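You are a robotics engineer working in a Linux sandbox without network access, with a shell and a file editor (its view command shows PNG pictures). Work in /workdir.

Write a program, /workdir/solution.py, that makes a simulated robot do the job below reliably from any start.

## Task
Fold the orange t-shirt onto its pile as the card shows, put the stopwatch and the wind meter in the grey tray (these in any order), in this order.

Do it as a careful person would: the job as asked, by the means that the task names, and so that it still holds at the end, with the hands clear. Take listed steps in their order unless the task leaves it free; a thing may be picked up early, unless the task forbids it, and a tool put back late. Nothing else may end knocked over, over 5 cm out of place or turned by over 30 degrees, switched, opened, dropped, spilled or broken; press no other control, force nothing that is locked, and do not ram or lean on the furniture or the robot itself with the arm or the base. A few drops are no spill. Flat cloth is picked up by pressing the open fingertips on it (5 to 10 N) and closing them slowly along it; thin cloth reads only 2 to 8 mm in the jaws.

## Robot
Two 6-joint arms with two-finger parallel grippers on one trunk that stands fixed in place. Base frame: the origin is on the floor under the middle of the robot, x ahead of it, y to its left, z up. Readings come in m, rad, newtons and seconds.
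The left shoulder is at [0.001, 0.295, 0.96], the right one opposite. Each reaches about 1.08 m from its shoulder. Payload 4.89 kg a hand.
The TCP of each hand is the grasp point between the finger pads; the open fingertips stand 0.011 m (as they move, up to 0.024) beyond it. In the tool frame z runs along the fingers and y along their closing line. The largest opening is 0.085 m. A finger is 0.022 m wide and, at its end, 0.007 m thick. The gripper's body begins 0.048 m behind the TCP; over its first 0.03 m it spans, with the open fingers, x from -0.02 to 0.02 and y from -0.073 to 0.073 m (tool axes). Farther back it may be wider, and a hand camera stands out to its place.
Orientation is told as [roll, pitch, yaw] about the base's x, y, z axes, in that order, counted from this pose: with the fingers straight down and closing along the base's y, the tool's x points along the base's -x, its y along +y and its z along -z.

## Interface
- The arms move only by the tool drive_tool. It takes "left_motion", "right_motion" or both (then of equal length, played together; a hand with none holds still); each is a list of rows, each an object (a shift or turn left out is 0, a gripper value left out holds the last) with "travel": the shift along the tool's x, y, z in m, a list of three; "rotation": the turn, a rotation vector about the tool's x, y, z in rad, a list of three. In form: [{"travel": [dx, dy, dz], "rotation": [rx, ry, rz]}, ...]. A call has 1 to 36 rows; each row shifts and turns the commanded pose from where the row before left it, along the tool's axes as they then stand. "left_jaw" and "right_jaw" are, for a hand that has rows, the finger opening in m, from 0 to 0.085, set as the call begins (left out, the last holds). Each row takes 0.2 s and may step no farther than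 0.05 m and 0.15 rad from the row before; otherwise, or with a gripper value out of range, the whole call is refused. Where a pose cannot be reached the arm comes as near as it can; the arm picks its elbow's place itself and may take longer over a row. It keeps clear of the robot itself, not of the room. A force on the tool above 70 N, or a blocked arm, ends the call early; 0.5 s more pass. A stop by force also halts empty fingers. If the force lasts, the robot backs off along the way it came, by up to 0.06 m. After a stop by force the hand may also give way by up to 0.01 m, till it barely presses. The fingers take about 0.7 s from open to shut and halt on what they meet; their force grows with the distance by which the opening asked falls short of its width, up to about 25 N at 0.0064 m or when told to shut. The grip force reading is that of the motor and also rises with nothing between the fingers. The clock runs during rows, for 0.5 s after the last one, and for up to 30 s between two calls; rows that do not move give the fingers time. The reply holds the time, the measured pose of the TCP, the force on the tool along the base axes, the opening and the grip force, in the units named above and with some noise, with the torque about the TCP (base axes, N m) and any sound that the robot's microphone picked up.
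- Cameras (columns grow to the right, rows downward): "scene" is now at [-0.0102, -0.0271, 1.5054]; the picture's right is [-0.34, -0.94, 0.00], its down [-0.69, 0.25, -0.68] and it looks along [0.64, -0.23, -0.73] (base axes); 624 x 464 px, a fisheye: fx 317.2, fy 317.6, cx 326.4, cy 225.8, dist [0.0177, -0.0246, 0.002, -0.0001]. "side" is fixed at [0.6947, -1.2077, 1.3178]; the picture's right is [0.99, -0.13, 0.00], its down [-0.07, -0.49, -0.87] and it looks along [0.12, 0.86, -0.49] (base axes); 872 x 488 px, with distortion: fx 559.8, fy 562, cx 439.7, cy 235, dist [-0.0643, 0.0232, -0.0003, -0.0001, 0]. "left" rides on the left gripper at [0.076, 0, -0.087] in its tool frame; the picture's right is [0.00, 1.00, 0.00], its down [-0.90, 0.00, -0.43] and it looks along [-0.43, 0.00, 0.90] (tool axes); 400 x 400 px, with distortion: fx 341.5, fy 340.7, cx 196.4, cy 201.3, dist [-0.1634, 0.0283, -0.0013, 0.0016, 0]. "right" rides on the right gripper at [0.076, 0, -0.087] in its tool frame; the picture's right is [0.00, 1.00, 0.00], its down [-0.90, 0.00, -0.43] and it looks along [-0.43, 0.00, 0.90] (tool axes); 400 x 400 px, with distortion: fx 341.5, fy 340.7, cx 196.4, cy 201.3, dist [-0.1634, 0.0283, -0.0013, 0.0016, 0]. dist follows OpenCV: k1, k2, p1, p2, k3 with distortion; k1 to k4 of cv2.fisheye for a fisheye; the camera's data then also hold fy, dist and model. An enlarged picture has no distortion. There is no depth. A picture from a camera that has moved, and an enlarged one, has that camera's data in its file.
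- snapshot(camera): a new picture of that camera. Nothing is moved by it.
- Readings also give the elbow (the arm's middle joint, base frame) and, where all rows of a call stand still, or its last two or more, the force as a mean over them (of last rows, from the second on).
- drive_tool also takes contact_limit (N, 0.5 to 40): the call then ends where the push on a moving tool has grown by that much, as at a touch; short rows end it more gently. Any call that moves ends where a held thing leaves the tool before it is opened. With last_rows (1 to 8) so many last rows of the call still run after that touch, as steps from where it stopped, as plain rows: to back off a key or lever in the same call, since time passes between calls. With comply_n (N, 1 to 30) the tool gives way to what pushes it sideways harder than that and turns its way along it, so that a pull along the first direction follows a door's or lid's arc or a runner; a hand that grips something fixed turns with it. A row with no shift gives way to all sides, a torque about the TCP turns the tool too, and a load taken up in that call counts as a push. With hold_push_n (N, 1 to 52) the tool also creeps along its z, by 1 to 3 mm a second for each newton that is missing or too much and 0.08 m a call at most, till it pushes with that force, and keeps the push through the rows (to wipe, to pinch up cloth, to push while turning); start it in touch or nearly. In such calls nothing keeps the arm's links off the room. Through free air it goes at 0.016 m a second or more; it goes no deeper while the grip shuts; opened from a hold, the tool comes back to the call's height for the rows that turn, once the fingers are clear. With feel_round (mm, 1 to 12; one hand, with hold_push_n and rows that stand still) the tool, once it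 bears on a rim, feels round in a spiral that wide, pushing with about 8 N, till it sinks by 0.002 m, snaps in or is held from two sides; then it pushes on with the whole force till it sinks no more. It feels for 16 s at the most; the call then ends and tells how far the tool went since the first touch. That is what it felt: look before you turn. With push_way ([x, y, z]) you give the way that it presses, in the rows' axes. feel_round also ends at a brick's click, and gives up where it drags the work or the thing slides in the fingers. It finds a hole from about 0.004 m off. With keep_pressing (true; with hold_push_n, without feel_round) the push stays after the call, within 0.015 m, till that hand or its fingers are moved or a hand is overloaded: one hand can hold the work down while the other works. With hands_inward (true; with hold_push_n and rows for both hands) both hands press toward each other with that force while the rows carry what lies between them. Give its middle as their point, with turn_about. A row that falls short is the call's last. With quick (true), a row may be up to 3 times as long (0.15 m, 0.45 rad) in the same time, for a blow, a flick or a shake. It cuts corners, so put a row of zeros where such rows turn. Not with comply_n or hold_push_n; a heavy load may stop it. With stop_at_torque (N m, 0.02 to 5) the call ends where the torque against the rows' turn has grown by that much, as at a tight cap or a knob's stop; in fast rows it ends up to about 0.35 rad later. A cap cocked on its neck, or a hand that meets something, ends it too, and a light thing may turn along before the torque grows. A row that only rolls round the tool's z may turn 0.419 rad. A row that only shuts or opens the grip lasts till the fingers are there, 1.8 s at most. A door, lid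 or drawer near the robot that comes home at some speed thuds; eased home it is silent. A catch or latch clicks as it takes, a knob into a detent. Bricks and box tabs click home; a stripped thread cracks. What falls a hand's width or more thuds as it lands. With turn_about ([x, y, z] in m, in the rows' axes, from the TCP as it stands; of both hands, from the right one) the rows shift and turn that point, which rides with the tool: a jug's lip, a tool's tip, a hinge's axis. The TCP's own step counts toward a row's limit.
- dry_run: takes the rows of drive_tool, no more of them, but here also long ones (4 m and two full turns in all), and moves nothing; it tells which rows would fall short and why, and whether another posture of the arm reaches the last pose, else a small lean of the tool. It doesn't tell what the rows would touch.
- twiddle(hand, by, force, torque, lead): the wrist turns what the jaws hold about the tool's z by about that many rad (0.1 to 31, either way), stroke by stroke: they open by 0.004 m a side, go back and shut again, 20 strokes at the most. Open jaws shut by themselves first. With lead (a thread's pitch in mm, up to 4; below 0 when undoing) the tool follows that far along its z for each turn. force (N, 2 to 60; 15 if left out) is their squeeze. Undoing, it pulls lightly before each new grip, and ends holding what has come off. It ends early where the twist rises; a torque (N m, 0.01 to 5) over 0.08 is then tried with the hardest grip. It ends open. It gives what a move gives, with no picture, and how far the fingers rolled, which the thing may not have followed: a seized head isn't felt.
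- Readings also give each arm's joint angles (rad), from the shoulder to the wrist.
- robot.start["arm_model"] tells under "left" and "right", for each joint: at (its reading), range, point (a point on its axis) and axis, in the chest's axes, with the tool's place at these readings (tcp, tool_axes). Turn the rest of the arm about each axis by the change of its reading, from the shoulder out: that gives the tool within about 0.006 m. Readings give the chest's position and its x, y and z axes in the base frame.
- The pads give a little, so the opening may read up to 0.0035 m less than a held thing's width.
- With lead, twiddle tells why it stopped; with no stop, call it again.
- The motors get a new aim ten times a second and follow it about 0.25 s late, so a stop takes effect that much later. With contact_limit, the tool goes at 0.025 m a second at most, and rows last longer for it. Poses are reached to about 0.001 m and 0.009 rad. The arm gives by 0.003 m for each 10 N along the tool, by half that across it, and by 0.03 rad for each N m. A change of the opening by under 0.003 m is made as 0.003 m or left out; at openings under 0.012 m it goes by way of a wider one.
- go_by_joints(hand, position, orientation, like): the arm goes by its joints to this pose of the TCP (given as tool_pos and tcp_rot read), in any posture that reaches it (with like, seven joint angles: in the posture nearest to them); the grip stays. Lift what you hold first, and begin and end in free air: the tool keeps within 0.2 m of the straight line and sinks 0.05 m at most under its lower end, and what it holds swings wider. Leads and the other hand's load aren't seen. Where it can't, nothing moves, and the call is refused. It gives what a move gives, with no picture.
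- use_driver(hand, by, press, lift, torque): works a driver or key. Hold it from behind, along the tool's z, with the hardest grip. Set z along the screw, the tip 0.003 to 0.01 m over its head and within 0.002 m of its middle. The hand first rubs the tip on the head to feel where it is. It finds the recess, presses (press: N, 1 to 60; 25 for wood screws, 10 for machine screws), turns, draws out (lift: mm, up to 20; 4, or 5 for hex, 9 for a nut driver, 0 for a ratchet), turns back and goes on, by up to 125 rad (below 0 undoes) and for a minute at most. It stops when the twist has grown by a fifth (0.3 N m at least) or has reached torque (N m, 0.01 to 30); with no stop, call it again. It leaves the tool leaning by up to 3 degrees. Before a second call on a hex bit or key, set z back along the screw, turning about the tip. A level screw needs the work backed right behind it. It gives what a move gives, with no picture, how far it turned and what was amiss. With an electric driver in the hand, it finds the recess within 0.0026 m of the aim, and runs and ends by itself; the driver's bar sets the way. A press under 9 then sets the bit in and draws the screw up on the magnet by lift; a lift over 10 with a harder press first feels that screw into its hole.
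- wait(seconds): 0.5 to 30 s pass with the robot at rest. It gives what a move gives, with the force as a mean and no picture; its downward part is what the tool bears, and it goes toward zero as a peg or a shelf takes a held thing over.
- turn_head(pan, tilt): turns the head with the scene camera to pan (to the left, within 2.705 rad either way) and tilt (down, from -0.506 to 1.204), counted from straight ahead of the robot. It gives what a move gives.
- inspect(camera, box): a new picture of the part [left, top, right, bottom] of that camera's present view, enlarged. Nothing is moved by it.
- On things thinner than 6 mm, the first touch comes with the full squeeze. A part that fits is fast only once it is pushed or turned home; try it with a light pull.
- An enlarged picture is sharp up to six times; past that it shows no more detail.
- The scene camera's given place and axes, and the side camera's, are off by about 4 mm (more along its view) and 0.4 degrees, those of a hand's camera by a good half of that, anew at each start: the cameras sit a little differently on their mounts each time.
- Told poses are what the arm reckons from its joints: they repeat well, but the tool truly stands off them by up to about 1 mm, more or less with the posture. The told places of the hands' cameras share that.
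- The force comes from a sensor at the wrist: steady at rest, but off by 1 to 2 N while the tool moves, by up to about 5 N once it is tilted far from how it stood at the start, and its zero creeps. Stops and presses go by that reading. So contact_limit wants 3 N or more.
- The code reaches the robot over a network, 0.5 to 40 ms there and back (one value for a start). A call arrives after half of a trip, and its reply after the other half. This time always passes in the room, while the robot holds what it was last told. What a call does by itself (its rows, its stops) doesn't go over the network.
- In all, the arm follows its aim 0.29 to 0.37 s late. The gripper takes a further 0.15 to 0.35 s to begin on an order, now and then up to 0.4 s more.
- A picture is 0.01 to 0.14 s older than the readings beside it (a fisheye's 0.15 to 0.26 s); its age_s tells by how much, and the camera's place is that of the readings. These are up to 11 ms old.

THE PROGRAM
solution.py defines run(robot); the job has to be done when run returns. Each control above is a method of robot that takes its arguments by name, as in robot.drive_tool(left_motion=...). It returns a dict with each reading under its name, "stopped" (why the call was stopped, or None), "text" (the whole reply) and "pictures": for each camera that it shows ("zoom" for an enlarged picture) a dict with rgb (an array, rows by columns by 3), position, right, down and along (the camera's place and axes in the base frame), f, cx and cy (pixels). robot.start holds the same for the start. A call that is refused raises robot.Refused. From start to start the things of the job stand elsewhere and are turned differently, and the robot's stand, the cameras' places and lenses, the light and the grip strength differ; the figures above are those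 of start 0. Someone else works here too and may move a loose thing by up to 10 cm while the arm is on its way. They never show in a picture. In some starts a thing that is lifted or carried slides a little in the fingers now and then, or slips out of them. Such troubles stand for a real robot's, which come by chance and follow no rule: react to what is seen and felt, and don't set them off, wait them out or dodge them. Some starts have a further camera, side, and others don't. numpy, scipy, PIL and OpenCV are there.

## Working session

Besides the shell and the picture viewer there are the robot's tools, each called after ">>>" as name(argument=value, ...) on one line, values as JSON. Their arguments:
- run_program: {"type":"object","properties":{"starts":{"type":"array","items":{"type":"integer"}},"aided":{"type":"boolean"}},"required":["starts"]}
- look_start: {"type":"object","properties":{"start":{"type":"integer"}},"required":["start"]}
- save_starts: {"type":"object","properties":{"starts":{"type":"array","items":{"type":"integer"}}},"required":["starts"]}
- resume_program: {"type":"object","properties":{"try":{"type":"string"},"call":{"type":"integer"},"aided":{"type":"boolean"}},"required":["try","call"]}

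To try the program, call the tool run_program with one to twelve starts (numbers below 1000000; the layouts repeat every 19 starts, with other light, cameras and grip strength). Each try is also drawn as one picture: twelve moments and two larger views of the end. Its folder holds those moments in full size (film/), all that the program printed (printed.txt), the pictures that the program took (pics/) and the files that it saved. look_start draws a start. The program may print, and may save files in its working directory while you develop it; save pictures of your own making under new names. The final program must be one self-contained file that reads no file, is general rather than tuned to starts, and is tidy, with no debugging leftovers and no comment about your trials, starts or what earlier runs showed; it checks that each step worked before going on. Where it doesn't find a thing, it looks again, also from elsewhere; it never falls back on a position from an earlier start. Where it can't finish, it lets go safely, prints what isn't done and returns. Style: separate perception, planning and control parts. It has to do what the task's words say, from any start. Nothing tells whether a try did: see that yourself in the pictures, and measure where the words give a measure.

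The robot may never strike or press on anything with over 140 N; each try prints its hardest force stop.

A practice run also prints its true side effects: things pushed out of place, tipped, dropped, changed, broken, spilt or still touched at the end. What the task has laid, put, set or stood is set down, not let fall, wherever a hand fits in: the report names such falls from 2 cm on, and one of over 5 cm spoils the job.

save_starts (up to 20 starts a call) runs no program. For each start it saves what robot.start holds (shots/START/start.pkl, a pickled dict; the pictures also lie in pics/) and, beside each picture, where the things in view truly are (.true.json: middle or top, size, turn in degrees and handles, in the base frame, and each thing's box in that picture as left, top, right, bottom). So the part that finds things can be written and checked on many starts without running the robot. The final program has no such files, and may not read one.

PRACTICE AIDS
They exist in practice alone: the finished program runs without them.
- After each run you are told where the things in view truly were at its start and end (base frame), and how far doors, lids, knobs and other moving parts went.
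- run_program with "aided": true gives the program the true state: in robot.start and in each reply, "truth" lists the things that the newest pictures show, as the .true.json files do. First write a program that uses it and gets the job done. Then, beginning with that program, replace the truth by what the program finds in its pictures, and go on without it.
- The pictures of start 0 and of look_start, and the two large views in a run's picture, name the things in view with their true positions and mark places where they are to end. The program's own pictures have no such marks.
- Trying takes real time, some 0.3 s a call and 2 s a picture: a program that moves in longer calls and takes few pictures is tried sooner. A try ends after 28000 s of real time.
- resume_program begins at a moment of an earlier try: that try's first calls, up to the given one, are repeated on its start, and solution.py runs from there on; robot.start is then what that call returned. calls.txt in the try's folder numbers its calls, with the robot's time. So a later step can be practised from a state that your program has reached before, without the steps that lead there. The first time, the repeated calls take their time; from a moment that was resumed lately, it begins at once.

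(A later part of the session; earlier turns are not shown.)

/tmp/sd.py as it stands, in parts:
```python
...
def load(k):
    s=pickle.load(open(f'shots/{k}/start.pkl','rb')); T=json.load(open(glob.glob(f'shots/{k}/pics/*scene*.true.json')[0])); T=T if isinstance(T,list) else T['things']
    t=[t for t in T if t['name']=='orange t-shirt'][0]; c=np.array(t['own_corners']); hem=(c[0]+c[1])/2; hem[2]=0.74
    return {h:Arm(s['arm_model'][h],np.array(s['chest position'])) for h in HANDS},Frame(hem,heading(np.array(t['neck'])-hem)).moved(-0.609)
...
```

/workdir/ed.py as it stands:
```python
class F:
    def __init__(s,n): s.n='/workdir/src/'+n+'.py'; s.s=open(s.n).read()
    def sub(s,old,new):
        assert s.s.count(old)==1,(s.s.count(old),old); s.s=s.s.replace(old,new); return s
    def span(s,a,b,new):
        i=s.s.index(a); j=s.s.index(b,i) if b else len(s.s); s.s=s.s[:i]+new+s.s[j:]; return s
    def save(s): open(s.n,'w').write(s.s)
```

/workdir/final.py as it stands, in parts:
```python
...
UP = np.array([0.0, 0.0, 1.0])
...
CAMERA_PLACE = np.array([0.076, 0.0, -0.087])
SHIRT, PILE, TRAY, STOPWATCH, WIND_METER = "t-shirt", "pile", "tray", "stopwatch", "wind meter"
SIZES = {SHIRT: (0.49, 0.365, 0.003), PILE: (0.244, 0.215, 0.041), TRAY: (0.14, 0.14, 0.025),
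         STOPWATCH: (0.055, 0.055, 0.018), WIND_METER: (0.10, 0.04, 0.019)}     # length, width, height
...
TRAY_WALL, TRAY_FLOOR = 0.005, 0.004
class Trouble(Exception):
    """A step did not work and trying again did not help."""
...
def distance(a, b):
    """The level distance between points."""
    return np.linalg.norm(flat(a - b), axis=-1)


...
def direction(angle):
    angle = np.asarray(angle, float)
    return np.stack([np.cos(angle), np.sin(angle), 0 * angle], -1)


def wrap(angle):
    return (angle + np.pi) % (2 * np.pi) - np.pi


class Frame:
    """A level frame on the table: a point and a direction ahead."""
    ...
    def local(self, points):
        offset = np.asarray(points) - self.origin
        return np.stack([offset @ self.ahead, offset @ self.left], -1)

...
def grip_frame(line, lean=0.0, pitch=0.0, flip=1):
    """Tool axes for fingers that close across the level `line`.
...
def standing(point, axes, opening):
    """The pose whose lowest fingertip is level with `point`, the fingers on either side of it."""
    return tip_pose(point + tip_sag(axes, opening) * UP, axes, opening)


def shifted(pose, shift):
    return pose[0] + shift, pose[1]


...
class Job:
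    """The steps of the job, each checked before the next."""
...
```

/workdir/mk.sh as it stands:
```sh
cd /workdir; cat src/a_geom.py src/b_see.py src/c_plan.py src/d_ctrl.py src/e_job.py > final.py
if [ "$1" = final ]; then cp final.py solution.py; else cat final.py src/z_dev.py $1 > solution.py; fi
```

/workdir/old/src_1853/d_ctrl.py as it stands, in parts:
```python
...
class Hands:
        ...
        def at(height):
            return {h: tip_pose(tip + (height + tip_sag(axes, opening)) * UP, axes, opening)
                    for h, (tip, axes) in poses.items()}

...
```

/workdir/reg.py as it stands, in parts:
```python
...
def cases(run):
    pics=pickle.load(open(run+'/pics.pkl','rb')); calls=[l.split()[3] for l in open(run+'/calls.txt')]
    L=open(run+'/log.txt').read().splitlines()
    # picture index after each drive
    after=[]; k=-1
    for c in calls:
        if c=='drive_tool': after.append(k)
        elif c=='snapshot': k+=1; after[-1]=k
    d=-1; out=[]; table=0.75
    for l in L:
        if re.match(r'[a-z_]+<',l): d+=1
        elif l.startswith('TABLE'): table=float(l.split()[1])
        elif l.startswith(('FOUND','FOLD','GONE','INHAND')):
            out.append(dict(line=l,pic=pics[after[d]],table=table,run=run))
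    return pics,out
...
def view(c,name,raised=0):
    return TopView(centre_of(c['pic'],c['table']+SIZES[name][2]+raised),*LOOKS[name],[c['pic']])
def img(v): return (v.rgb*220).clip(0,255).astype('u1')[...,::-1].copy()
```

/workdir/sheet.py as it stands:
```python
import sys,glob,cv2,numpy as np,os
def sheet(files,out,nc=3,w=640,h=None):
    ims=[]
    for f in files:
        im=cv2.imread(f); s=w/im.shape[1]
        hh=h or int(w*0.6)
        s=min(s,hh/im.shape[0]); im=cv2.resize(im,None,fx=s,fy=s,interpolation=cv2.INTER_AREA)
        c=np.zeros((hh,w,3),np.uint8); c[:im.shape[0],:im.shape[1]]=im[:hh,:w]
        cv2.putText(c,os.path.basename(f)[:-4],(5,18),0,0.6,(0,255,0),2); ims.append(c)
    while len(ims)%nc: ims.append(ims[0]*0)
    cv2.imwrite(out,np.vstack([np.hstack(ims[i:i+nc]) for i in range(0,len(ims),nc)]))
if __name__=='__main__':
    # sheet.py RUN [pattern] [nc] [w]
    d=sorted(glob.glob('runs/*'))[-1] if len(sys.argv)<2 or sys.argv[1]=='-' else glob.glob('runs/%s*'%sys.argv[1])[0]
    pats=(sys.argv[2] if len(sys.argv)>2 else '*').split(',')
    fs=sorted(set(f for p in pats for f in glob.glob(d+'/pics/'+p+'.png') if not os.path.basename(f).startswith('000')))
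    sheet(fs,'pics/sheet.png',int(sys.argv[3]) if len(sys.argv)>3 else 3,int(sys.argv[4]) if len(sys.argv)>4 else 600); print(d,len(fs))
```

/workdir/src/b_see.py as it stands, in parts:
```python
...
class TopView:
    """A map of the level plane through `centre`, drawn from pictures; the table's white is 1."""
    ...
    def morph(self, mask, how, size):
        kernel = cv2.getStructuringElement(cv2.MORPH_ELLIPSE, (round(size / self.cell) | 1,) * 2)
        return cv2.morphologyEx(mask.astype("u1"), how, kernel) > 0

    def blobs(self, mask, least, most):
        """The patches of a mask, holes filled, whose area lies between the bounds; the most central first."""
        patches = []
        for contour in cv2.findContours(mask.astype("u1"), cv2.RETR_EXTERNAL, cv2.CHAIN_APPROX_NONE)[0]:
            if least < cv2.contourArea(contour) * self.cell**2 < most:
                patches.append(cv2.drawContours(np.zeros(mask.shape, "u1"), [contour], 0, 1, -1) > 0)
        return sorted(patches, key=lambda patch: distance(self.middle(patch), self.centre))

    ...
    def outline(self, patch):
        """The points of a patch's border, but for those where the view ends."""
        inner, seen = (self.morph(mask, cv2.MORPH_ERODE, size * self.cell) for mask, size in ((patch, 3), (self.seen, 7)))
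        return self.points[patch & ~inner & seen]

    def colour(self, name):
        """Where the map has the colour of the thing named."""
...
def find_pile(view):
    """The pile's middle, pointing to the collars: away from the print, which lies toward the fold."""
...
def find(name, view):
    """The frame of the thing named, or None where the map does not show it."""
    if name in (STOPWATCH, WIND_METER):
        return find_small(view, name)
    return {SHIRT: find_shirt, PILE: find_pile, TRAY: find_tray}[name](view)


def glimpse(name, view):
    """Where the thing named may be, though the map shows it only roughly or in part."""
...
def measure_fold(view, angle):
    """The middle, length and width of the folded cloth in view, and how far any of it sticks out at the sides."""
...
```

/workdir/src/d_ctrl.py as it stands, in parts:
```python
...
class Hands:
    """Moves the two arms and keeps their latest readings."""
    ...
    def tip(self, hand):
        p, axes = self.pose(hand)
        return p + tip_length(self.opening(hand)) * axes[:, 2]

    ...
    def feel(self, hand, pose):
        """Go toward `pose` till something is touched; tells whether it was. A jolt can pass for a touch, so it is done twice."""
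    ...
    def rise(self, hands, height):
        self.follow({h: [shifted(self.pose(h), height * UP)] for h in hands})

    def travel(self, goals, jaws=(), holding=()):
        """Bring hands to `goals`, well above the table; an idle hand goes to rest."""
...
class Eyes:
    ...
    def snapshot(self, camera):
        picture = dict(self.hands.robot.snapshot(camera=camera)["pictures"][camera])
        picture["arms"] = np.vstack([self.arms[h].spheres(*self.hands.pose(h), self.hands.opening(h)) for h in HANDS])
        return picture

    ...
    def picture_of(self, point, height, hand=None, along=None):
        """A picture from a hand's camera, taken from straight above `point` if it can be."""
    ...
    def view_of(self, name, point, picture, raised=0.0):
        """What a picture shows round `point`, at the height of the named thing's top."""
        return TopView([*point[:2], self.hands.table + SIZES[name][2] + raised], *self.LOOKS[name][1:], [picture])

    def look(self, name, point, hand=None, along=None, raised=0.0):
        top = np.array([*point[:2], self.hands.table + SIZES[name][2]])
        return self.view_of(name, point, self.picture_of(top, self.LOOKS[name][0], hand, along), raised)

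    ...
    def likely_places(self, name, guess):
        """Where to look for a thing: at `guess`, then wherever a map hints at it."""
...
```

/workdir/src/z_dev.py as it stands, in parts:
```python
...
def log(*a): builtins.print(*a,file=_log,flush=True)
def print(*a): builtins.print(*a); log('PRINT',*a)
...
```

```bash
cd /workdir; export OMP_NUM_THREADS=1 OPENBLAS_NUM_THREADS=1; grep -E "^(FOUND|SLIDE|PRINT|lower|feel<lower|SPOT)" runs/024_start6/log.txt | cut -c1-220; ls runs/024_start6/; python3 -c "
exec(open('sheet.py').read())
import glob
sheet(sorted(glob.glob('runs/024_start6/m_*pile.png')),'/tmp/s.png',4,300,300)"
```

```text
FOUND t-shirt [0.854, 0.0, 0]  m_01
FOUND stopwatch [0.817, -0.269, 36] err [-2.  0.] -0 m_02
FOUND wind meter [0.688, -0.267, 2] err [-1.  1.] 0 m_03
FOUND pile [0.962, 0.413, 0] err [-4.  5.] -1 top [0.966, 0.408, 1] low [0.974, 0.412, -1] m_04
FOUND tray [0.713, 0.33, 2] err [2. 2.] 0 m_05
SPOT  [0.711, 0.49, 2]
SPOT  [0.711, 0.8, 2]
FOUND tray [0.712, 0.33, 2] err [1. 2.] 0 m_08
lower<carry t=88.1 r=191 |l [0.647, 0.468, 0.784] F[0.3, 0.1, -1.0] op 0.0028 g 20 
feel<lower t=89.4 r=195 |l [0.647, 0.467, 0.777] F[0.1, 0.3, 1.8] op 0.0028 g 21 [('stopped', "stopped in row 4 (left hand): the force on the tool changed by as much as was asked; the commanded pose now lies on the row's
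feel<lower t=90.5 r=197 |l [0.647, 0.467, 0.777] F[0.8, 0.0, 1.4] op 0.0028 g 21 [('stopped', "stopped in row 3 (left hand): the force on the tool changed by as much as was asked; the commanded pose now lies on the row's
FOUND tray [0.713, 0.794, 2] err [ 1. -4.] 0 m_09
SLIDE 15 0.02
FOUND pile None  m_10
FOUND pile None  m_11
FOUND pile None  m_12
FOUND pile None  m_13
FOUND pile None  m_14
PRINT Stopped because the pile is not to be found
FOUND tray [0.71, 0.798, 2] err [-2.  0.] 0 m_15
lower<carry t=195.8 r=490 |l [0.719, -0.067, 0.784] F[0.0, -0.5, -0.5] op 0.0028 g 20 
feel<lower t=196.8 r=502 |l [0.719, -0.067, 0.784] F[-0.2, -0.1, 0.7] op 0.0028 g 21 [('stopped', "stopped in row 2 (left hand): the force on the tool changed by as much as was asked; the commanded pose now lies on the r
feel<lower t=197.8 r=507 |l [0.719, -0.067, 0.784] F[0.7, -0.3, 0.1] op 0.0028 g 20 [('stopped', "stopped in row 3 (left hand): the force on the tool changed by as much as was asked; the commanded pose now lies on the ro
FOUND tray [0.712, 0.33, 2] err [-2. -2.] 0 m_16
PRINT Not done: folding the t-shirt onto its pile; putting the wind meter in the tray; putting the stopwatch in the tray
calls.txt
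film
film.png
log.txt
m_01_t-shirt.png
m_02_stopwatch.png
m_03_windmeter.png
m_04_pile.png
m_05_tray.png
m_06_map.png
m_07_map.png
m_08_tray.png
m_09_tray.png
m_10_pile.png
m_11_pile.png
m_12_pile.png
m_13_pile.png
m_14_pile.png
m_15_tray.png
m_16_tray.png
pics
pics.pkl
printed.txt
solution.py
runs/024_start9 13
```

View /tmp/s.png

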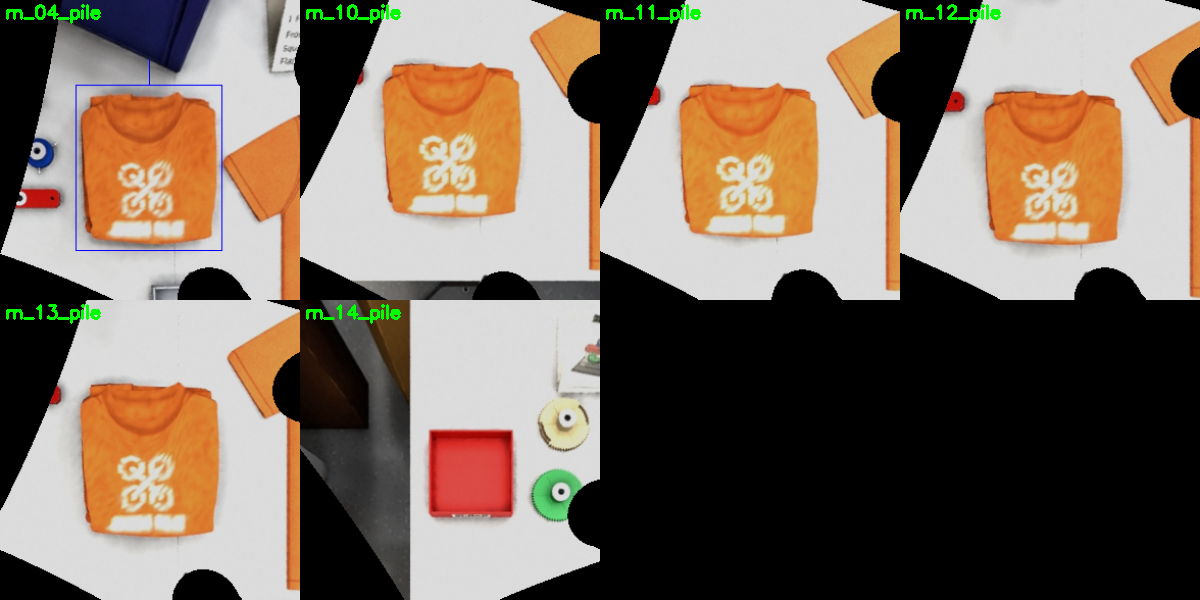

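```bash
cd /workdir; export OMP_NUM_THREADS=1 OPENBLAS_NUM_THREADS=1; cat > /tmp/r3.py <<'EOF'
import os,sys; os.chdir('/workdir')
exec(open('reg.py').read())
pics,C=cases('runs/024_start6')
T=[c for c in C if c['line'].startswith('FOUND pile')][:3]
ims=[]
for c in T:
    v=view(c,PILE); m=v.colour(PILE); B=v.blobs(m,0.005,0.2)
    print([round(b.sum()*v.cell**2,4) for b in B], find_pile(v))
    p=B[0]; white = v.morph(p, cv2.MORPH_ERODE, 0.02) & (v.rgb[..., 2] > 0.45); print(white.sum(), len(v.outline(p))*v.cell)
    r,g,b=np.moveaxis(v.rgb[m],-1,0); print(np.percentile(g/r,[5,50,95]),np.percentile(r,[5,50,95]),np.percentile(b,[5,50,95]))
    i=img(v); i2=i.copy(); i2[~m]=0; ims.append(np.vstack([i,i2]))
    rgb=c['pic']['rgb'].astype('f4'); light=rgb.min(-1); print('white',np.median(rgb[light >= np.percentile(light, 80)], axis=0))
cv2.imwrite('/tmp/a.png',np.hstack(ims))
EOF
python3 /tmp/r3.py
```

```text
[np.float64(0.0406), np.float64(0.0157)] <__main__.Frame object at 0x7f7483f99320>
3072 0.7455
[0.42927122 0.53772187 0.62484407] [0.80821079 0.99087012 1.        ] [0.12623031 0.20484744 0.31845933]
white [255. 255. 254.]
[] NoneTraceback (most recent call last):
  File "/tmp/r3.py", line 9, in <module>
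    p=B[0]; white = v.morph(p, cv2.MORPH_ERODE, 0.02) & (v.rgb[..., 2] > 0.45); print(white.sum(), len(v.outline(p))*v.cell)
      ~^^^
IndexError: list index out of range
```

View /tmp/a.png

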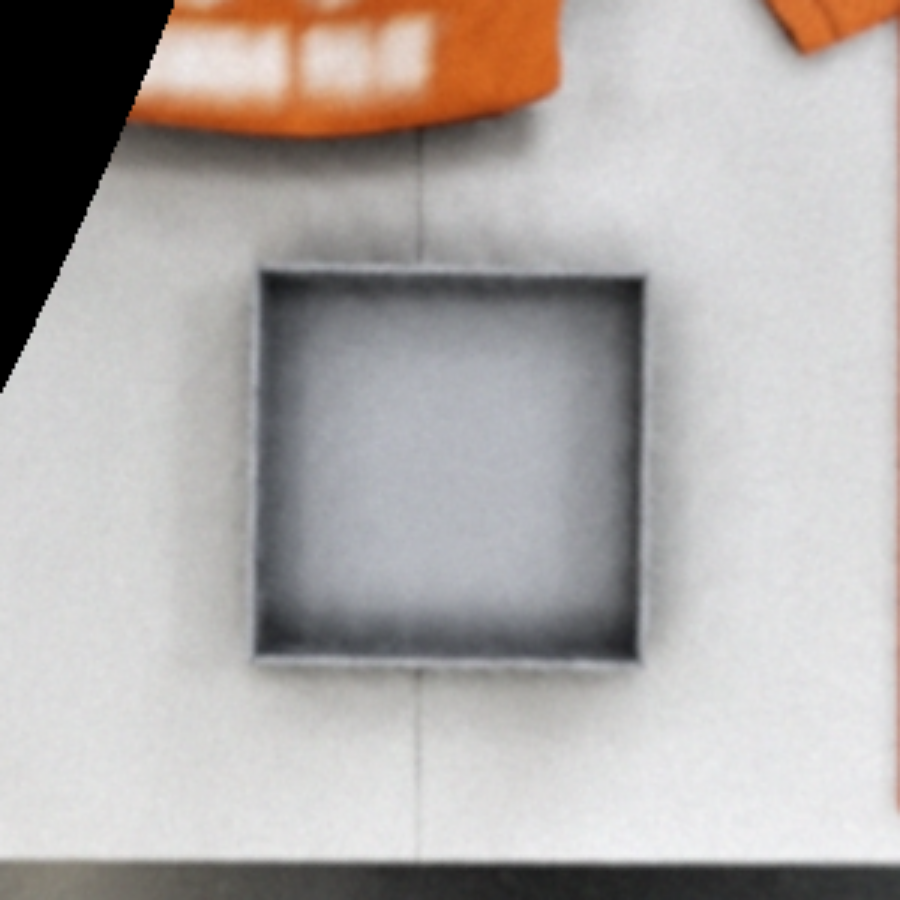

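```bash
cd /workdir; export OMP_NUM_THREADS=1 OPENBLAS_NUM_THREADS=1; cat > /tmp/r3.py <<'EOF'
import os,sys; os.chdir('/workdir')
exec(open('reg.py').read())
pics,C=cases('runs/024_start6')
T=[c for c in C if c['line'].startswith('FOUND pile')][:3]
ims=[]
for c in T:
    v=view(c,PILE); m=v.colour(PILE); B=v.blobs(m,0.005,0.2)
    print([round(b.sum()*v.cell**2,4) for b in B], find_pile(v), m.sum(), v.centre)
    i=img(v); i2=i.copy(); i2[~m]=0; ims.append(np.vstack([i,i2]))
    rgb=c['pic']['rgb'].astype('f4'); light=rgb.min(-1); print('white',np.median(rgb[light >= np.percentile(light, 80)], axis=0))
cv2.imwrite('/tmp/a.png',np.hstack(ims))
im=cv2.imread('runs/024_start6/m_11_pile.png')[...,::-1]/220
print(im[120:200:10,190].round(2))
EOF
python3 /tmp/r3.py; grep -n "" runs/024_start6/calls.txt | sed -n 30,60p | cut -c1-100
```

```text
[np.float64(0.0406), np.float64(0.0157)] <__main__.Frame object at 0x7faa5bf99320> 22671 [0.99050559 0.07887562 0.791     ]
white [255. 255. 254.]
[] None 292 [0.71591528 0.46878088 0.7811    ]
white [255. 255. 255.]
[] None 292 [0.71591528 0.46878088 0.7811    ]
white [255. 255. 255.]
[[1.   0.61 0.23]
 [1.   0.6  0.22]
 [0.99 0.63 0.23]
 [1.   0.62 0.24]
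 [1.   0.64 0.24]
 [1.   0.66 0.25]
 [1.   0.64 0.24]
 [1.   0.67 0.25]]
30:30 87.1 s drive_tool
31:31 88.1 s drive_tool
32:32 89.4 s drive_tool
33:33 90.5 s drive_tool
34:34 91.7 s drive_tool
35:35 92.7 s drive_tool
36:36 96.0 s drive_tool
37:37 96.0 s snapshot
38:38 105.5 s drive_tool
39:39 106.5 s drive_tool
40:40 108.2 s drive_tool
41:41 111.2 s drive_tool
42:42 112.2 s drive_tool
43:43 117.5 s drive_tool
44:44 117.5 s snapshot
45:45 120.9 s drive_tool
46:46 120.9 s snapshot
47:47 128.8 s drive_tool
48:48 130.3 s turn_head
49:49 130.3 s snapshot
50:50 132.5 s turn_head
51:51 132.5 s snapshot
52:52 134.2 s turn_head
53:53 134.2 s snapshot
54:54 141.9 s drive_tool
55:55 141.9 s snapshot
56:56 145.4 s drive_tool
57:57 145.4 s snapshot
58:58 151.0 s drive_tool
59:59 151.0 s snapshot
60:60 155.1 s drive_tool
```

View /tmp/a.png

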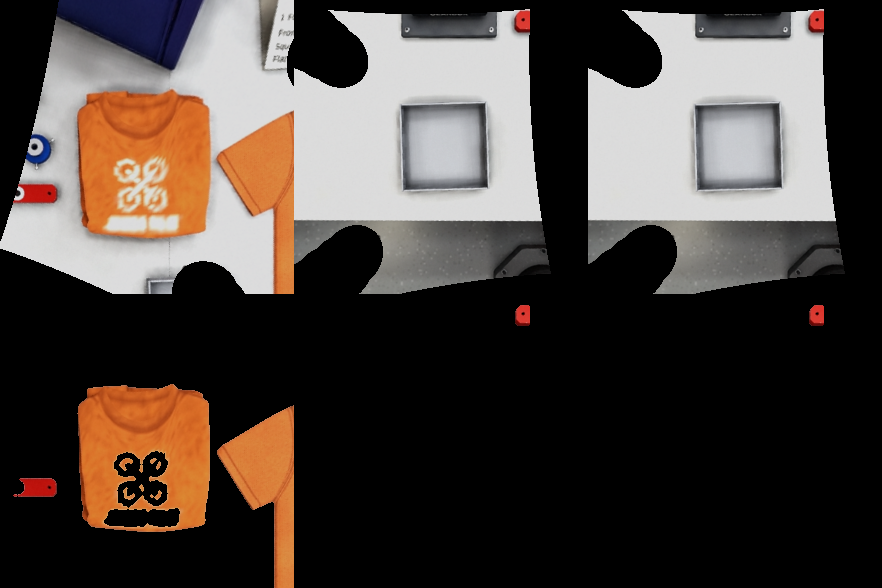

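```bash
cd /workdir; export OMP_NUM_THREADS=1 OPENBLAS_NUM_THREADS=1; sed -i "s/r'\[a-z_\]+<'/r'\\\\w+<'/" reg.py; grep -n "re.match" reg.py; python3 /tmp/r3.py | head -8
```

```text
14:        if re.match(r'\w+<',l): d+=1
[np.float64(0.0406), np.float64(0.0157)] <__main__.Frame object at 0x7f0e79e99320> 22671 [0.99050559 0.07887562 0.791     ]
white [255. 255. 254.]
[np.float64(0.033), np.float64(0.007)] None 19540 [0.80747994 0.08403818 0.7811    ]
white [255. 255. 255.]
[np.float64(0.0328), np.float64(0.0079)] None 20653 [0.83554898 0.07935218 0.7811    ]
white [255. 255. 255.]
[[1.   0.61 0.23]
 [1.   0.6  0.22]
```

View /tmp/a.png

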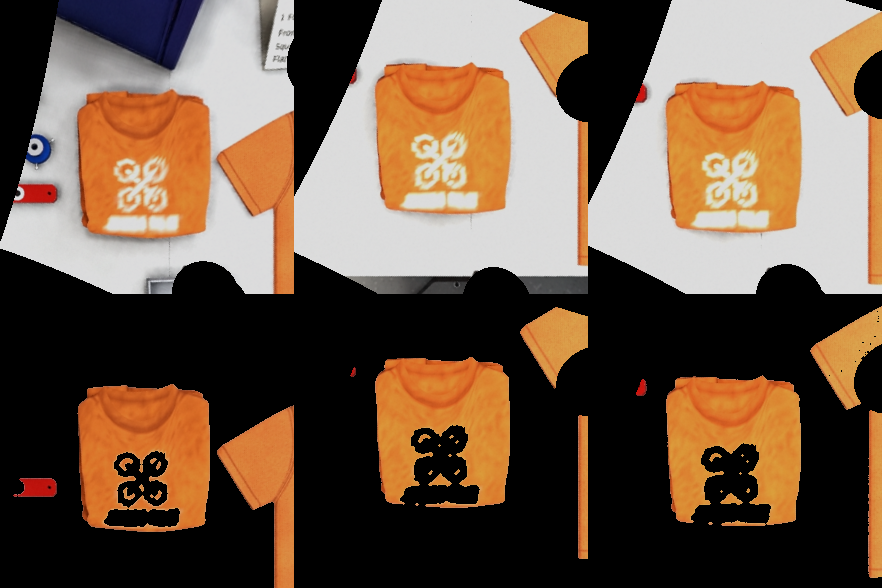

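```bash
cd /workdir; export OMP_NUM_THREADS=1 OPENBLAS_NUM_THREADS=1; cat > /tmp/p1.py <<'EOF'
from ed import F
f=F('b_see')
f.sub('nominal = SIZES[TRAY][0] / 2 - TRAY_WALL + 2 * (view.cell - 0.001)','nominal = SIZES[TRAY][0] / 2 - 0.006 + 2 * view.cell')
f.save()
EOF
PYTHONPATH=. python3 /tmp/p1.py
cat > /tmp/r4.py <<'EOF'
import os,sys; os.chdir('/workdir')
exec(open('reg.py').read())
for run in sorted(glob.glob('runs/02[134]_*')):
    if not os.path.exists(run+'/pics.pkl'): continue
    pics,C=cases(run); o=[]
    worst=[0,9,0]; 
    for c in C:
        l=c['line']
        n=PILE if l.startswith('FOUND pile') else SHIRT if l.startswith(('FOUND t-sh','FOLD')) else None
        if n is None: continue
        v=view(c,n); m=v.colour(n); B=v.blobs(m,0.025,0.3)
        if not B: continue
        p=v.morph(v.morph(m&B[0],cv2.MORPH_CLOSE,0.008),cv2.MORPH_ERODE,0.012)
        r,g,b=np.moveaxis(v.rgb[p],-1,0)
        worst=[max(worst[0],np.percentile(g/r,95)),min(worst[1],np.percentile((r-b)/(r+g+b),5)),max(worst[2],np.percentile(b,95))]
    sw=[]
    for c in C:
        if c['line'].startswith('FOUND stopwatch [' ):
            v=view(c,STOPWATCH); m=v.morph(v.colour(STOPWATCH),cv2.MORPH_ERODE,0.003)&(distance(v.points,v.centre)<0.06); r,g,b=np.moveaxis(v.rgb[m],-1,0)
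            if len(r): sw.append([np.percentile(g/r,5),np.median(g/r),np.median(b/r)])
    print(run,np.round(worst,2),'stopwatch',np.round(np.min(sw,0),2) if sw else '')
EOF
python3 /tmp/r4.py
```

```text
runs/023_start0 [0.66 0.26 0.45] stopwatch [0.83 0.89 0.23]
runs/023_start1 [0.67 0.27 0.42] stopwatch [0.86 0.9  0.27]
runs/023_start11 [0.56 0.41 0.26] stopwatch [0.88 0.89 0.27]
runs/023_start13 [0.59 0.4  0.28] stopwatch [0.9  0.92 0.29]
runs/023_start17 [0.65 0.33 0.33] stopwatch [0.85 0.9  0.27]
runs/023_start2 [0.68 0.25 0.45] stopwatch [0.84 0.88 0.22]
runs/023_start3 [0.65 0.27 0.41] stopwatch [0.8  0.82 0.27]
runs/023_start4 [0.65 0.28 0.39] stopwatch [0.83 0.88 0.24]
runs/023_start5 [0.66 0.37 0.29] stopwatch 
runs/023_start6 [0.59 0.39 0.28] stopwatch [0.87 0.89 0.26]
runs/023_start7 [0.63 0.29 0.39] stopwatch [0.86 0.89 0.24]
runs/023_start8 [0.64 0.3  0.36] stopwatch [0.83 0.88 0.23]
runs/024_start0 [0.56 0.42 0.26] stopwatch [0.88 0.9  0.27]
runs/024_start10 [0.62 0.4  0.26] stopwatch [0.9  0.95 0.36]
runs/024_start12 [0.54 0.44 0.23] stopwatch [0.86 0.88 0.25]
runs/024_start26 [0.56 0.42 0.25] stopwatch [0.86 0.88 0.23]
runs/024_start5 [0.66 0.37 0.29] stopwatch [0.93 1.   0.32]
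runs/024_start6 [0.68 0.38 0.28] stopwatch [0.87 0.89 0.26]
runs/024_start7 [0.6  0.41 0.25] stopwatch [0.86 0.89 0.24]
runs/024_start9 [0.55 0.43 0.24] stopwatch [0.86 0.88 0.25]
```

```bash
cd /workdir; export OMP_NUM_THREADS=1 OPENBLAS_NUM_THREADS=1; cp src/b_see.py /tmp/b_old.py; cat > /tmp/p1.py <<'EOF'
from ed import F
f=F('b_see')
f.sub('orange = (red - blue > 0.22 * (red + green + blue)) & (red > 0.25) & (green < 0.75 * red)','orange = (red - blue > 0.2 * (red + green + blue)) & (red > 0.25) & (green < 0.78 * red)')
f.sub('''    def small_things(self):''','''    def folded_cloth(self, most):
        """The patches of folded shirts, with the print filled in even where it reaches an edge."""
        return [whole for patch in self.blobs(self.colour(SHIRT), 0.022, most)
                for whole in self.blobs(self.morph(patch, cv2.MORPH_CLOSE, 0.045), 0.033, most)]

    def small_things(self):''')
f.sub('for patch in view.blobs(view.colour(PILE), 0.035, 0.09):','for patch in view.folded_cloth(0.09):')
f.sub('for patch in view.blobs(view.colour(SHIRT), 0.035, 0.3):','for patch in view.folded_cloth(0.3):')
f.save()
EOF
PYTHONPATH=. python3 /tmp/p1.py
cat > /tmp/r5.py <<'EOF'
import os,sys; os.chdir('/workdir')
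exec(open('reg.py').read())
OLD=dict(globals()); exec(open('/tmp/b_old.py').read(),OLD)
fb=fit_box; LW=[]
def fit_box(*a):
    r=fb(*a); LW.append(r); return r
for run in sorted(glob.glob('runs/02[34]_*'))[int(sys.argv[1])::2]:
    pics,C=cases(run); o=[]; packet=False; nf=0
    for c in C:
        l=c['line']
        if l.startswith('FOLD'): nf+=1
        if not l.startswith('FOUND pile') or nf>=2: continue
        m=re.search(r'err \[ *(\S+?) +(\S+?) *\] (\S+)',l)
        v=view(c,PILE); new=find_pile(v)
        vo=OLD['TopView'](v.centre,.22,.0015,[c['pic']]); old=OLD['find_pile'](vo)
        if not m or not old or not new: o.append('(%s %s)'%(bool(old),bool(new))); continue
        T=Frame(old.origin-[float(m[1])/1000,float(m[2])/1000,0],old.angle-np.radians(float(m[3])))
        e=1000*T.local(new.origin); L=LW[-1][1]*1000
        o.append('[%d %d %d L%d n%d]'%(round(e[0]),round(e[1]),round(np.degrees(wrap(new.angle-T.angle))),L,round(e[0]-L/2)))
    print(run[5:],' '.join(o[:6]),flush=True)
EOF
(python3 /tmp/r5.py 0 > /tmp/o0 & python3 /tmp/r5.py 1 > /tmp/o1; wait); cat /tmp/o0 /tmp/o1
```

```text
023_start0 [-3 3 -2 L215 n-111] [-3 -1 0 L220 n-113] [3 -1 -1 L221 n-108]
023_start11 [-2 0 -2 L218 n-111]
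023_start17 [-6 2 0 L220 n-116] [-2 0 1 L226 n-116] [-2 1 -1 L227 n-116]
023_start3 [-6 0 0 L219 n-116] [-5 -3 -1 L223 n-117] [2 1 0 L223 n-110]
023_start5 [-7 3 -1 L217 n-116]
023_start7 [-6 0 0 L219 n-116] [-3 1 -1 L223 n-115] [16 -2 -3 L261 n-115]
024_start0 [-3 1 0 L215 n-111] [3 0 0 L220 n-108] [0 0 0 L221 n-111] [1 0 -6 L220 n-109] [0 1 0 L221 n-111] [3 -1 -1 L220 n-108]
024_start12 [-5 3 0 L217 n-114] [1 1 -2 L221 n-110] [-2 2 -1 L222 n-113] [1 1 0 L222 n-110] [-3 2 -2 L221 n-114] [1 1 -3 L223 n-111]
024_start5 [-9 1 0 L217 n-118] [-2 -5 -3 L222 n-113] [-3 -5 -1 L222 n-114] [-2 -4 -1 L223 n-113] [-4 -3 -2 L222 n-116] [-2 -4 0 L223 n-114]
024_start7 [-7 1 0 L218 n-116] [-1 -1 -2 L224 n-113] [-3 0 -1 L223 n-115] [0 -1 -5 L223 n-112] [-4 0 -3 L223 n-116] [10 -1 -4 L246 n-113]
023_start1 [-5 3 1 L217 n-114] [-5 1 0 L222 n-116] [3 0 1 L224 n-110]
023_start13 [0 1 -1 L218 n-110]
023_start2 [-7 -1 0 L217 n-116] [-4 -2 0 L223 n-116] [2 0 1 L224 n-110]
023_start4 [-6 0 -1 L218 n-116] [-3 0 -1 L223 n-115] [1 -1 -3 L223 n-111]
023_start6 [-5 6 -1 L216 n-113]
023_start8 [-2 3 -2 L219 n-112] [-1 4 -3 L225 n-114] [-3 -2 -1 L225 n-116]
024_start10 [-8 -1 1 L217 n-117] (False True) (False True) [0 0 1 L223 n-112] [-6 -2 -1 L222 n-117] (False True)
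024_start26 [-1 7 0 L219 n-111] [-2 -3 -1 L225 n-115] [-4 -2 0 L225 n-117] [-2 -4 -3 L226 n-115] [-5 -2 0 L224 n-117] [-1 -2 0 L223 n-113]
024_start6 [-4 5 -1 L216 n-112] (False True) (False True) (False True) (False True) (False False)
024_start9 [-6 0 -1 L216 n-114]
```

```bash
cd /workdir; grep -h "^TRUE" runs/023_start3/log.txt runs/023_start0/log.txt runs/023_start8/log.txt| cut -c1-200; sed -n 68,80p runs/023_start3/calls.txt; grep -nE "lay_cloth|^FOLD|^FOUND pile" runs/023_start3/log.txt | cut -c1-220; ls exp shots | head -60; python3 - <<'EOF'
import json,glob
for t in json.load(open(sorted(glob.glob('shots/3/pics/*scene*.true.json'))[0])):
    if isinstance(t,dict) and 'shirt' in t.get('name',''): print(t)
EOF
```

```text
TRUE  top 0.043 [-10.   5.] [[78, 42, 7], [76, -8, 9], [42, 58, 34], [38, 8, 21], [114, 5, 2]]
TRUE  top 0.043 [5. 3.] [[92, 37, 7], [90, -13, 8], [58, 55, 33], [53, 5, 21], [126, 0, -8]]
TRUE  top 0.039 [-7.  5.] [[91, 47, 16], [74, -25, 7], [44, 63, 29], [39, 3, 6], [119, 3, 1]]
TRUE  top 0.039 [-3.  6.] [[95, 48, 16], [78, -24, 7], [48, 63, 29], [42, 3, 6], [122, 3, -3]]
TRUE  top 0.039 [-3.  6.] [[95, 48, 16], [78, -24, 7], [48, 63, 29], [42, 3, 6], [122, 3, -3]]
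TRUE  top 0.039 [6. 5.] [[105, 47, 15], [87, -26, 6], [57, 62, 29], [51, 2, 6], [127, 2, -9]]
TRUE  top 0.035 [-18.   4.] [[71, 46, 6], [51, -39, 9], [50, 37, 26], [28, 17, 6], [107, -9, 2]]
TRUE  top 0.035 [3. 3.] [[93, 40, 5], [70, -43, 8], [72, 31, 25], [49, 13, 6], [126, -18, -7]]
TRUE  top 0.035 [ 3. -1.] [[93, 33, 5], [69, -50, 8], [72, 27, 25], [49, 9, 6], [127, -24, -7]]
TRUE  top 0.035 [  2. -10.] [[92, 22, 5], [66, -60, 7], [72, 15, 25], [47, -2, 6], [126, -35, -5]]
TRUE  top 0.035 [4. 0.] [[94, 34, 5], [68, -48, 7], [74, 27, 25], [50, 9, 6], [127, -23, -8]]
TRUE  top 0.035 [ 6. -0.] [[97, 32, 5], [70, -49, 7], [76, 26, 25], [52, 9, 6], [128, -24, -10]]
TRUE  top 0.035 [ 6. -0.] [[96, 32, 5], [70, -50, 7], [77, 26, 25], [52, 9, 6], [127, -25, -10]]
TRUE  top 0.035 [6. 2.] [[96, 35, 5], [70, -47, 7], [76, 29, 24], [52, 11, 6], [127, -21, -10]]
68 212.7 s drive_tool
69 218.2 s drive_tool
70 222.6 s drive_tool
71 224.3 s drive_tool
72 226.2 s drive_tool
73 234.7 s drive_tool
74 234.7 s snapshot
75 240.4 s drive_tool
76 244.9 s drive_tool
77 253.5 s drive_tool
78 255.0 s drive_tool
79 258.2 s drive_tool
80 258.3 s snapshot
15:FOUND pile [0.967, 0.409, -1] err [-6.  0.] -1 top [0.973, 0.409, 0] low [0.981, 0.413, -2] m_04
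55:lay_cloth<fold_sides t=150.9 r=543 |l [0.632, -0.288, 1.152] F[0.6, 0.2, -0.8] op 0.0032 g 36 |r [1.048, -0.293, 1.143] F[0.2, -0.5, 0.1] op 0.0024 g 37 
56:lay_cloth<fold_sides t=154.0 r=583 |l [0.63, -0.073, 0.961] F[0.3, 0.1, -0.7] op 0.0032 g 37 |r [1.045, -0.075, 0.956] F[0.3, -0.1, 0.0] op 0.0024 g 37 
57:lay_cloth<fold_sides t=157.4 r=638 |l [0.634, -0.286, 0.777] F[-0.2, 0.1, 0.6] op 0.0028 g 37 |r [1.054, -0.295, 0.772] F[-0.4, 0.7, 0.3] op 0.0024 g 37 
58:set_jaws<lay_cloth t=158.7 r=657 |l [0.634, -0.286, 0.777] F[-0.3, -0.2, 0.1] op 0.0180 g 0 |r [1.054, -0.295, 0.772] F[-0.2, 0.7, 0.3] op 0.0184 g 0 
59:lay_cloth<fold_sides t=160.5 r=671 |l [0.635, -0.321, 0.874] F[0.2, 0.1, -0.5] op 0.0180 g 0 |r [1.056, -0.33, 0.871] F[0.0, -0.7, -0.6] op 0.0184 g 0 
62:FOLD  [0.848, 0.032, 1] L 0.485 W 0.187 out 0.005 m_11
64:FOUND pile [0.968, 0.406, -1] err [-5. -3.] -1 top [0.973, 0.409, 0] low [0.981, 0.413, -2] m_12
72:FOUND pile [0.794, 0.413, -1] err [4. 0.] -1 top [0.79, 0.412, 0] low [0.799, 0.417, -2] m_13
77:lay_cloth<fold_onto_pile t=212.7 r=804 |r [0.835, -0.256, 0.809] F[0.3, 2.4, -1.0] op 0.0072 g 23 |l [0.83, -0.144, 0.807] F[0.8, -2.4, -1.1] op 0.0068 g 27 
78:lay_cloth<fold_onto_pile t=218.2 r=887 |r [0.914, 0.12, 1.083] F[0.5, 2.3, -0.5] op 0.0068 g 22 |l [0.924, 0.232, 1.09] F[0.0, -2.6, -0.6] op 0.0068 g 27 
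79:lay_cloth<fold_onto_pile t=222.6 r=994 |r [0.663, 0.126, 0.808] F[0.7, 1.0, 1.1] op 0.0068 g 21 |l [0.663, 0.232, 0.809] F[0.9, 0.8, 1.9] op 0.0064 g 26 
80:set_jaws<lay_cloth t=224.3 r=1022 |l [0.663, 0.232, 0.809] F[0.4, 1.7, 1.8] op 0.0244 g 0 |r [0.663, 0.126, 0.808] F[0.2, 0.2, 1.6] op 0.0236 g 0 
81:lay_cloth<fold_onto_pile t=226.2 r=1041 |r [0.61, 0.126, 0.898] F[0.2, 0.6, 0.0] op 0.0236 g 0 |l [0.61, 0.23, 0.9] F[0.7, 1.2, 0.8] op 0.0244 g 0 
83:FOLD  [0.786, 0.413, -1] L 0.247 W 0.199 out 0.002 m_14
91:FOUND pile [0.966, 0.417, 0] err [8. 6.] -2 top [0.958, 0.411, 2] low [0.966, 0.417, -1] m_15
exp:
e1.py
e10.py
e11.py
e11a.py
e12.py
e13.py
e14.py
e15.py
e2.py
e3.py
e4.py
e5.py
e6.py
e7.py
e8.py
e9.py

shots:
0
1
10
11
12
13
14
15
16
17
18
2
3
4
5
6
7
8
9
```

```bash
cd /workdir; export OMP_NUM_THREADS=1 OPENBLAS_NUM_THREADS=1; cat > /tmp/p1.py <<'EOF'
from ed import F
f=F('d_ctrl')
f.sub('opening, force = 0.08, 15','opening, force = 0.08, 24')
f.sub('''    def look(self, name, point, hand=None, along=None, raised=0.0):
        top = np.array([*point[:2], self.hands.table + SIZES[name][2]])
        return self.view_of(name, point, self.picture_of(top, self.LOOKS[name][0], hand, along), raised)''','''    def look(self, name, point, hand=None, along=None, raised=0.0, higher=0.0):
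        top = np.array([*point[:2], self.hands.table + SIZES[name][2]])
        return self.view_of(name, point, self.picture_of(top, self.LOOKS[name][0] + higher, hand, along), raised)''')
f.span('''        for place in self.likely_places(name, guess):''','''        raise Trouble(f"the {name} is not to be found")''','''        along = guess.ahead if guess and name == SHIRT else None
        for place in self.likely_places(name, guess):
            higher = 0.0
            for _ in range(4):
                view = self.look(name, place, hand, along, raised, higher)
                frame = find(name, view)
                if frame and distance(frame.origin, place) < 0.05:
                    return Frame([*frame.origin[:2], self.hands.table], frame.angle)
                hint = frame.origin if frame else glimpse(name, view)
                if hint is not None and distance(hint, place) > 0.015:
                    place = hint
                elif higher:
                    break
                else:
                    higher = 0.08
''')
f.save()
EOF
PYTHONPATH=. python3 /tmp/p1.py; cat ed.py; tail -22 src/d_ctrl.py
python3 - <<'EOF'
import pickle
s=pickle.load(open('/workdir/shots/3/start.pkl','rb'))
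import numpy as np
def L(x): return {k:L(v) for k,v in x.items()} if isinstance(x,dict) else np.asarray(x).tolist()
open('/workdir/exp/e16.py','w').write('\n_AM=%r\n'%L(s['arm_model'])+'''
_i=Hands.__init__
def init(self,robot):
    robot.start['arm_model']=_AM
    _i(self,robot); self.table=0.74
Hands.__init__=init
def tz(tag):
    t=_T.get('cloth'); log(tag,t and {k:(np.round(v,3).tolist() if not isinstance(v,(str,dict)) else v) for k,v in t.items() if k!='box'})
def do(self):
    H,E=self.hands,self.eyes
    E.map=TopView([0.55,0,0.745],1.35,0.02,[])
    c=np.array([0.79,0.18,0.74]); pile=Frame(c,0)
    v=E.look(PILE,c,'left',raised=0.017); pile=measure_fold(v,0)[0]; pile.origin[2]=0.74; tz('T0')
    def side(tag):
        for k,(yaw,off) in enumerate(((0,0.30),)):
            axes=grip_frame(direction(pile.angle+yaw),0,1.75-0.45)
            eye=pile.at(-off-0.05,0,0.17)
            H.travel({'left':(eye-axes@CAMERA_PLACE,axes)})
            p=E.snapshot('left'); cv2.imwrite('x_%s_%d.png'%(tag,k),p['rgb'][...,::-1])
    def prof(tag):
        try: side(tag)
        except Exception: log(traceback.format_exc())
    prof('a')
    for k,(a,l) in enumerate(((0.04,0.04),(0.04,-0.04),(-0.02,0.0),(-0.08,0.0),(0.07,0))):
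        axes=grip_frame(pile.ahead); pose=standing(pile.at(a,l,0.041+0.05),axes,0.06)
        H.travel({'left':shifted(pose,0.02*UP)},{'left':0.06})
        H.feel('left',shifted(pose,-0.05*UP)); log('PAT',a,l,'tip %.4f'%(H.tip('left')[2]-0.781))
        H.rise(['left'],0.06)
        measure_fold(E.look(PILE,pile.origin,'left',raised=0.017),pile.angle); tz('T')
    prof('b')
Job.do=do
''')
EOF
sh mk.sh exp/e16.py
```

```text
class F:
    def __init__(s,n): s.n='/workdir/src/'+n+'.py'; s.s=open(s.n).read()
    def sub(s,old,new):
        assert s.s.count(old)==1,(s.s.count(old),old); s.s=s.s.replace(old,new); return s
    def span(s,a,b,new):
        i=s.s.index(a); j=s.s.index(b,i) if b else len(s.s); s.s=s.s[:i]+new+s.s[j:]; return s
    def save(s): open(s.n,'w').write(s.s)
                ruled_out |= distance(self.map.points, place) < half_span(name)
            elif not self.explore(guess.origin if guess else self.map.centre):
                return

    def locate(self, name, guess, hand=None, raised=0.0):
        """The frame of the thing named, on the table's top, from a close look that has it near its middle."""
        along = guess.ahead if guess and name == SHIRT else None
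        for place in self.likely_places(name, guess):
            higher = 0.0
            for _ in range(4):
                view = self.look(name, place, hand, along, raised, higher)
                frame = find(name, view)
                if frame and distance(frame.origin, place) < 0.05:
                    return Frame([*frame.origin[:2], self.hands.table], frame.angle)
                hint = frame.origin if frame else glimpse(name, view)
                if hint is not None and distance(hint, place) > 0.015:
                    place = hint
                elif higher:
                    break
                else:
                    higher = 0.08
        raise Trouble(f"the {name} is not to be found")
```

>>> resume_program(try="023_start3", call=74, aided=true)

```text
start 3: the program ran to its end; ended at 316 s after 37 calls; force stops 0; side effects: club pile was pushed out of place; picture: runs/025_start3/film.png
truly, at the start (base frame, m): orange t-shirt middle [0.869, -0.23, 0.742], its own corners (two of the hem, then the upper outer ends) [[0.609, -0.047, 0.742], [0.609, -0.412, 0.743], [0.996, -0.504, 0.743], [0.996, 0.045, 0.743]], the middle of its top edge [1.093, -0.23, 0.742], 100% lying open; stopwatch middle [0.833, -0.492, 0.749], turned -64.0 degrees; grey tray top [0.709, 0.115, 0.744], turned -72.0 degrees; wind meter middle [0.894, -0.649, 0.749], turned 110.0 degrees; open day tray middle [0.709, 0.115, 0.752], turned -72.0 degrees
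truly, at the end (base frame, m): orange t-shirt middle [0.779, 0.184, 0.795], its own corners (two of the hem, then the upper outer ends) [[0.868, 0.222, 0.785], [0.865, 0.176, 0.79], [0.828, 0.239, 0.806], [0.826, 0.187, 0.796]], the middle of its top edge [0.906, 0.187, 0.783], 27% lying open; stopwatch middle [0.833, -0.492, 0.749], turned -64.0 degrees; grey tray top [0.705, 0.568, 0.744], turned -69.0 degrees; wind meter middle [0.894, -0.649, 0.749], turned 110.0 degrees; folded orange t-shirt middle [0.787, 0.179, 0.771], turned -89.0 degrees; folded orange t-shirt middle [0.796, 0.184, 0.75], turned -91.0 degrees; spare receiver pack middle [0.19, -0.67, 0.74], turned 5.0 degrees
truly, parts that move: blue tool box lid turns from 0 (shut) to 100 (open) degrees: -0 at the start, -0 to -0 on the way, -0 at the end
```

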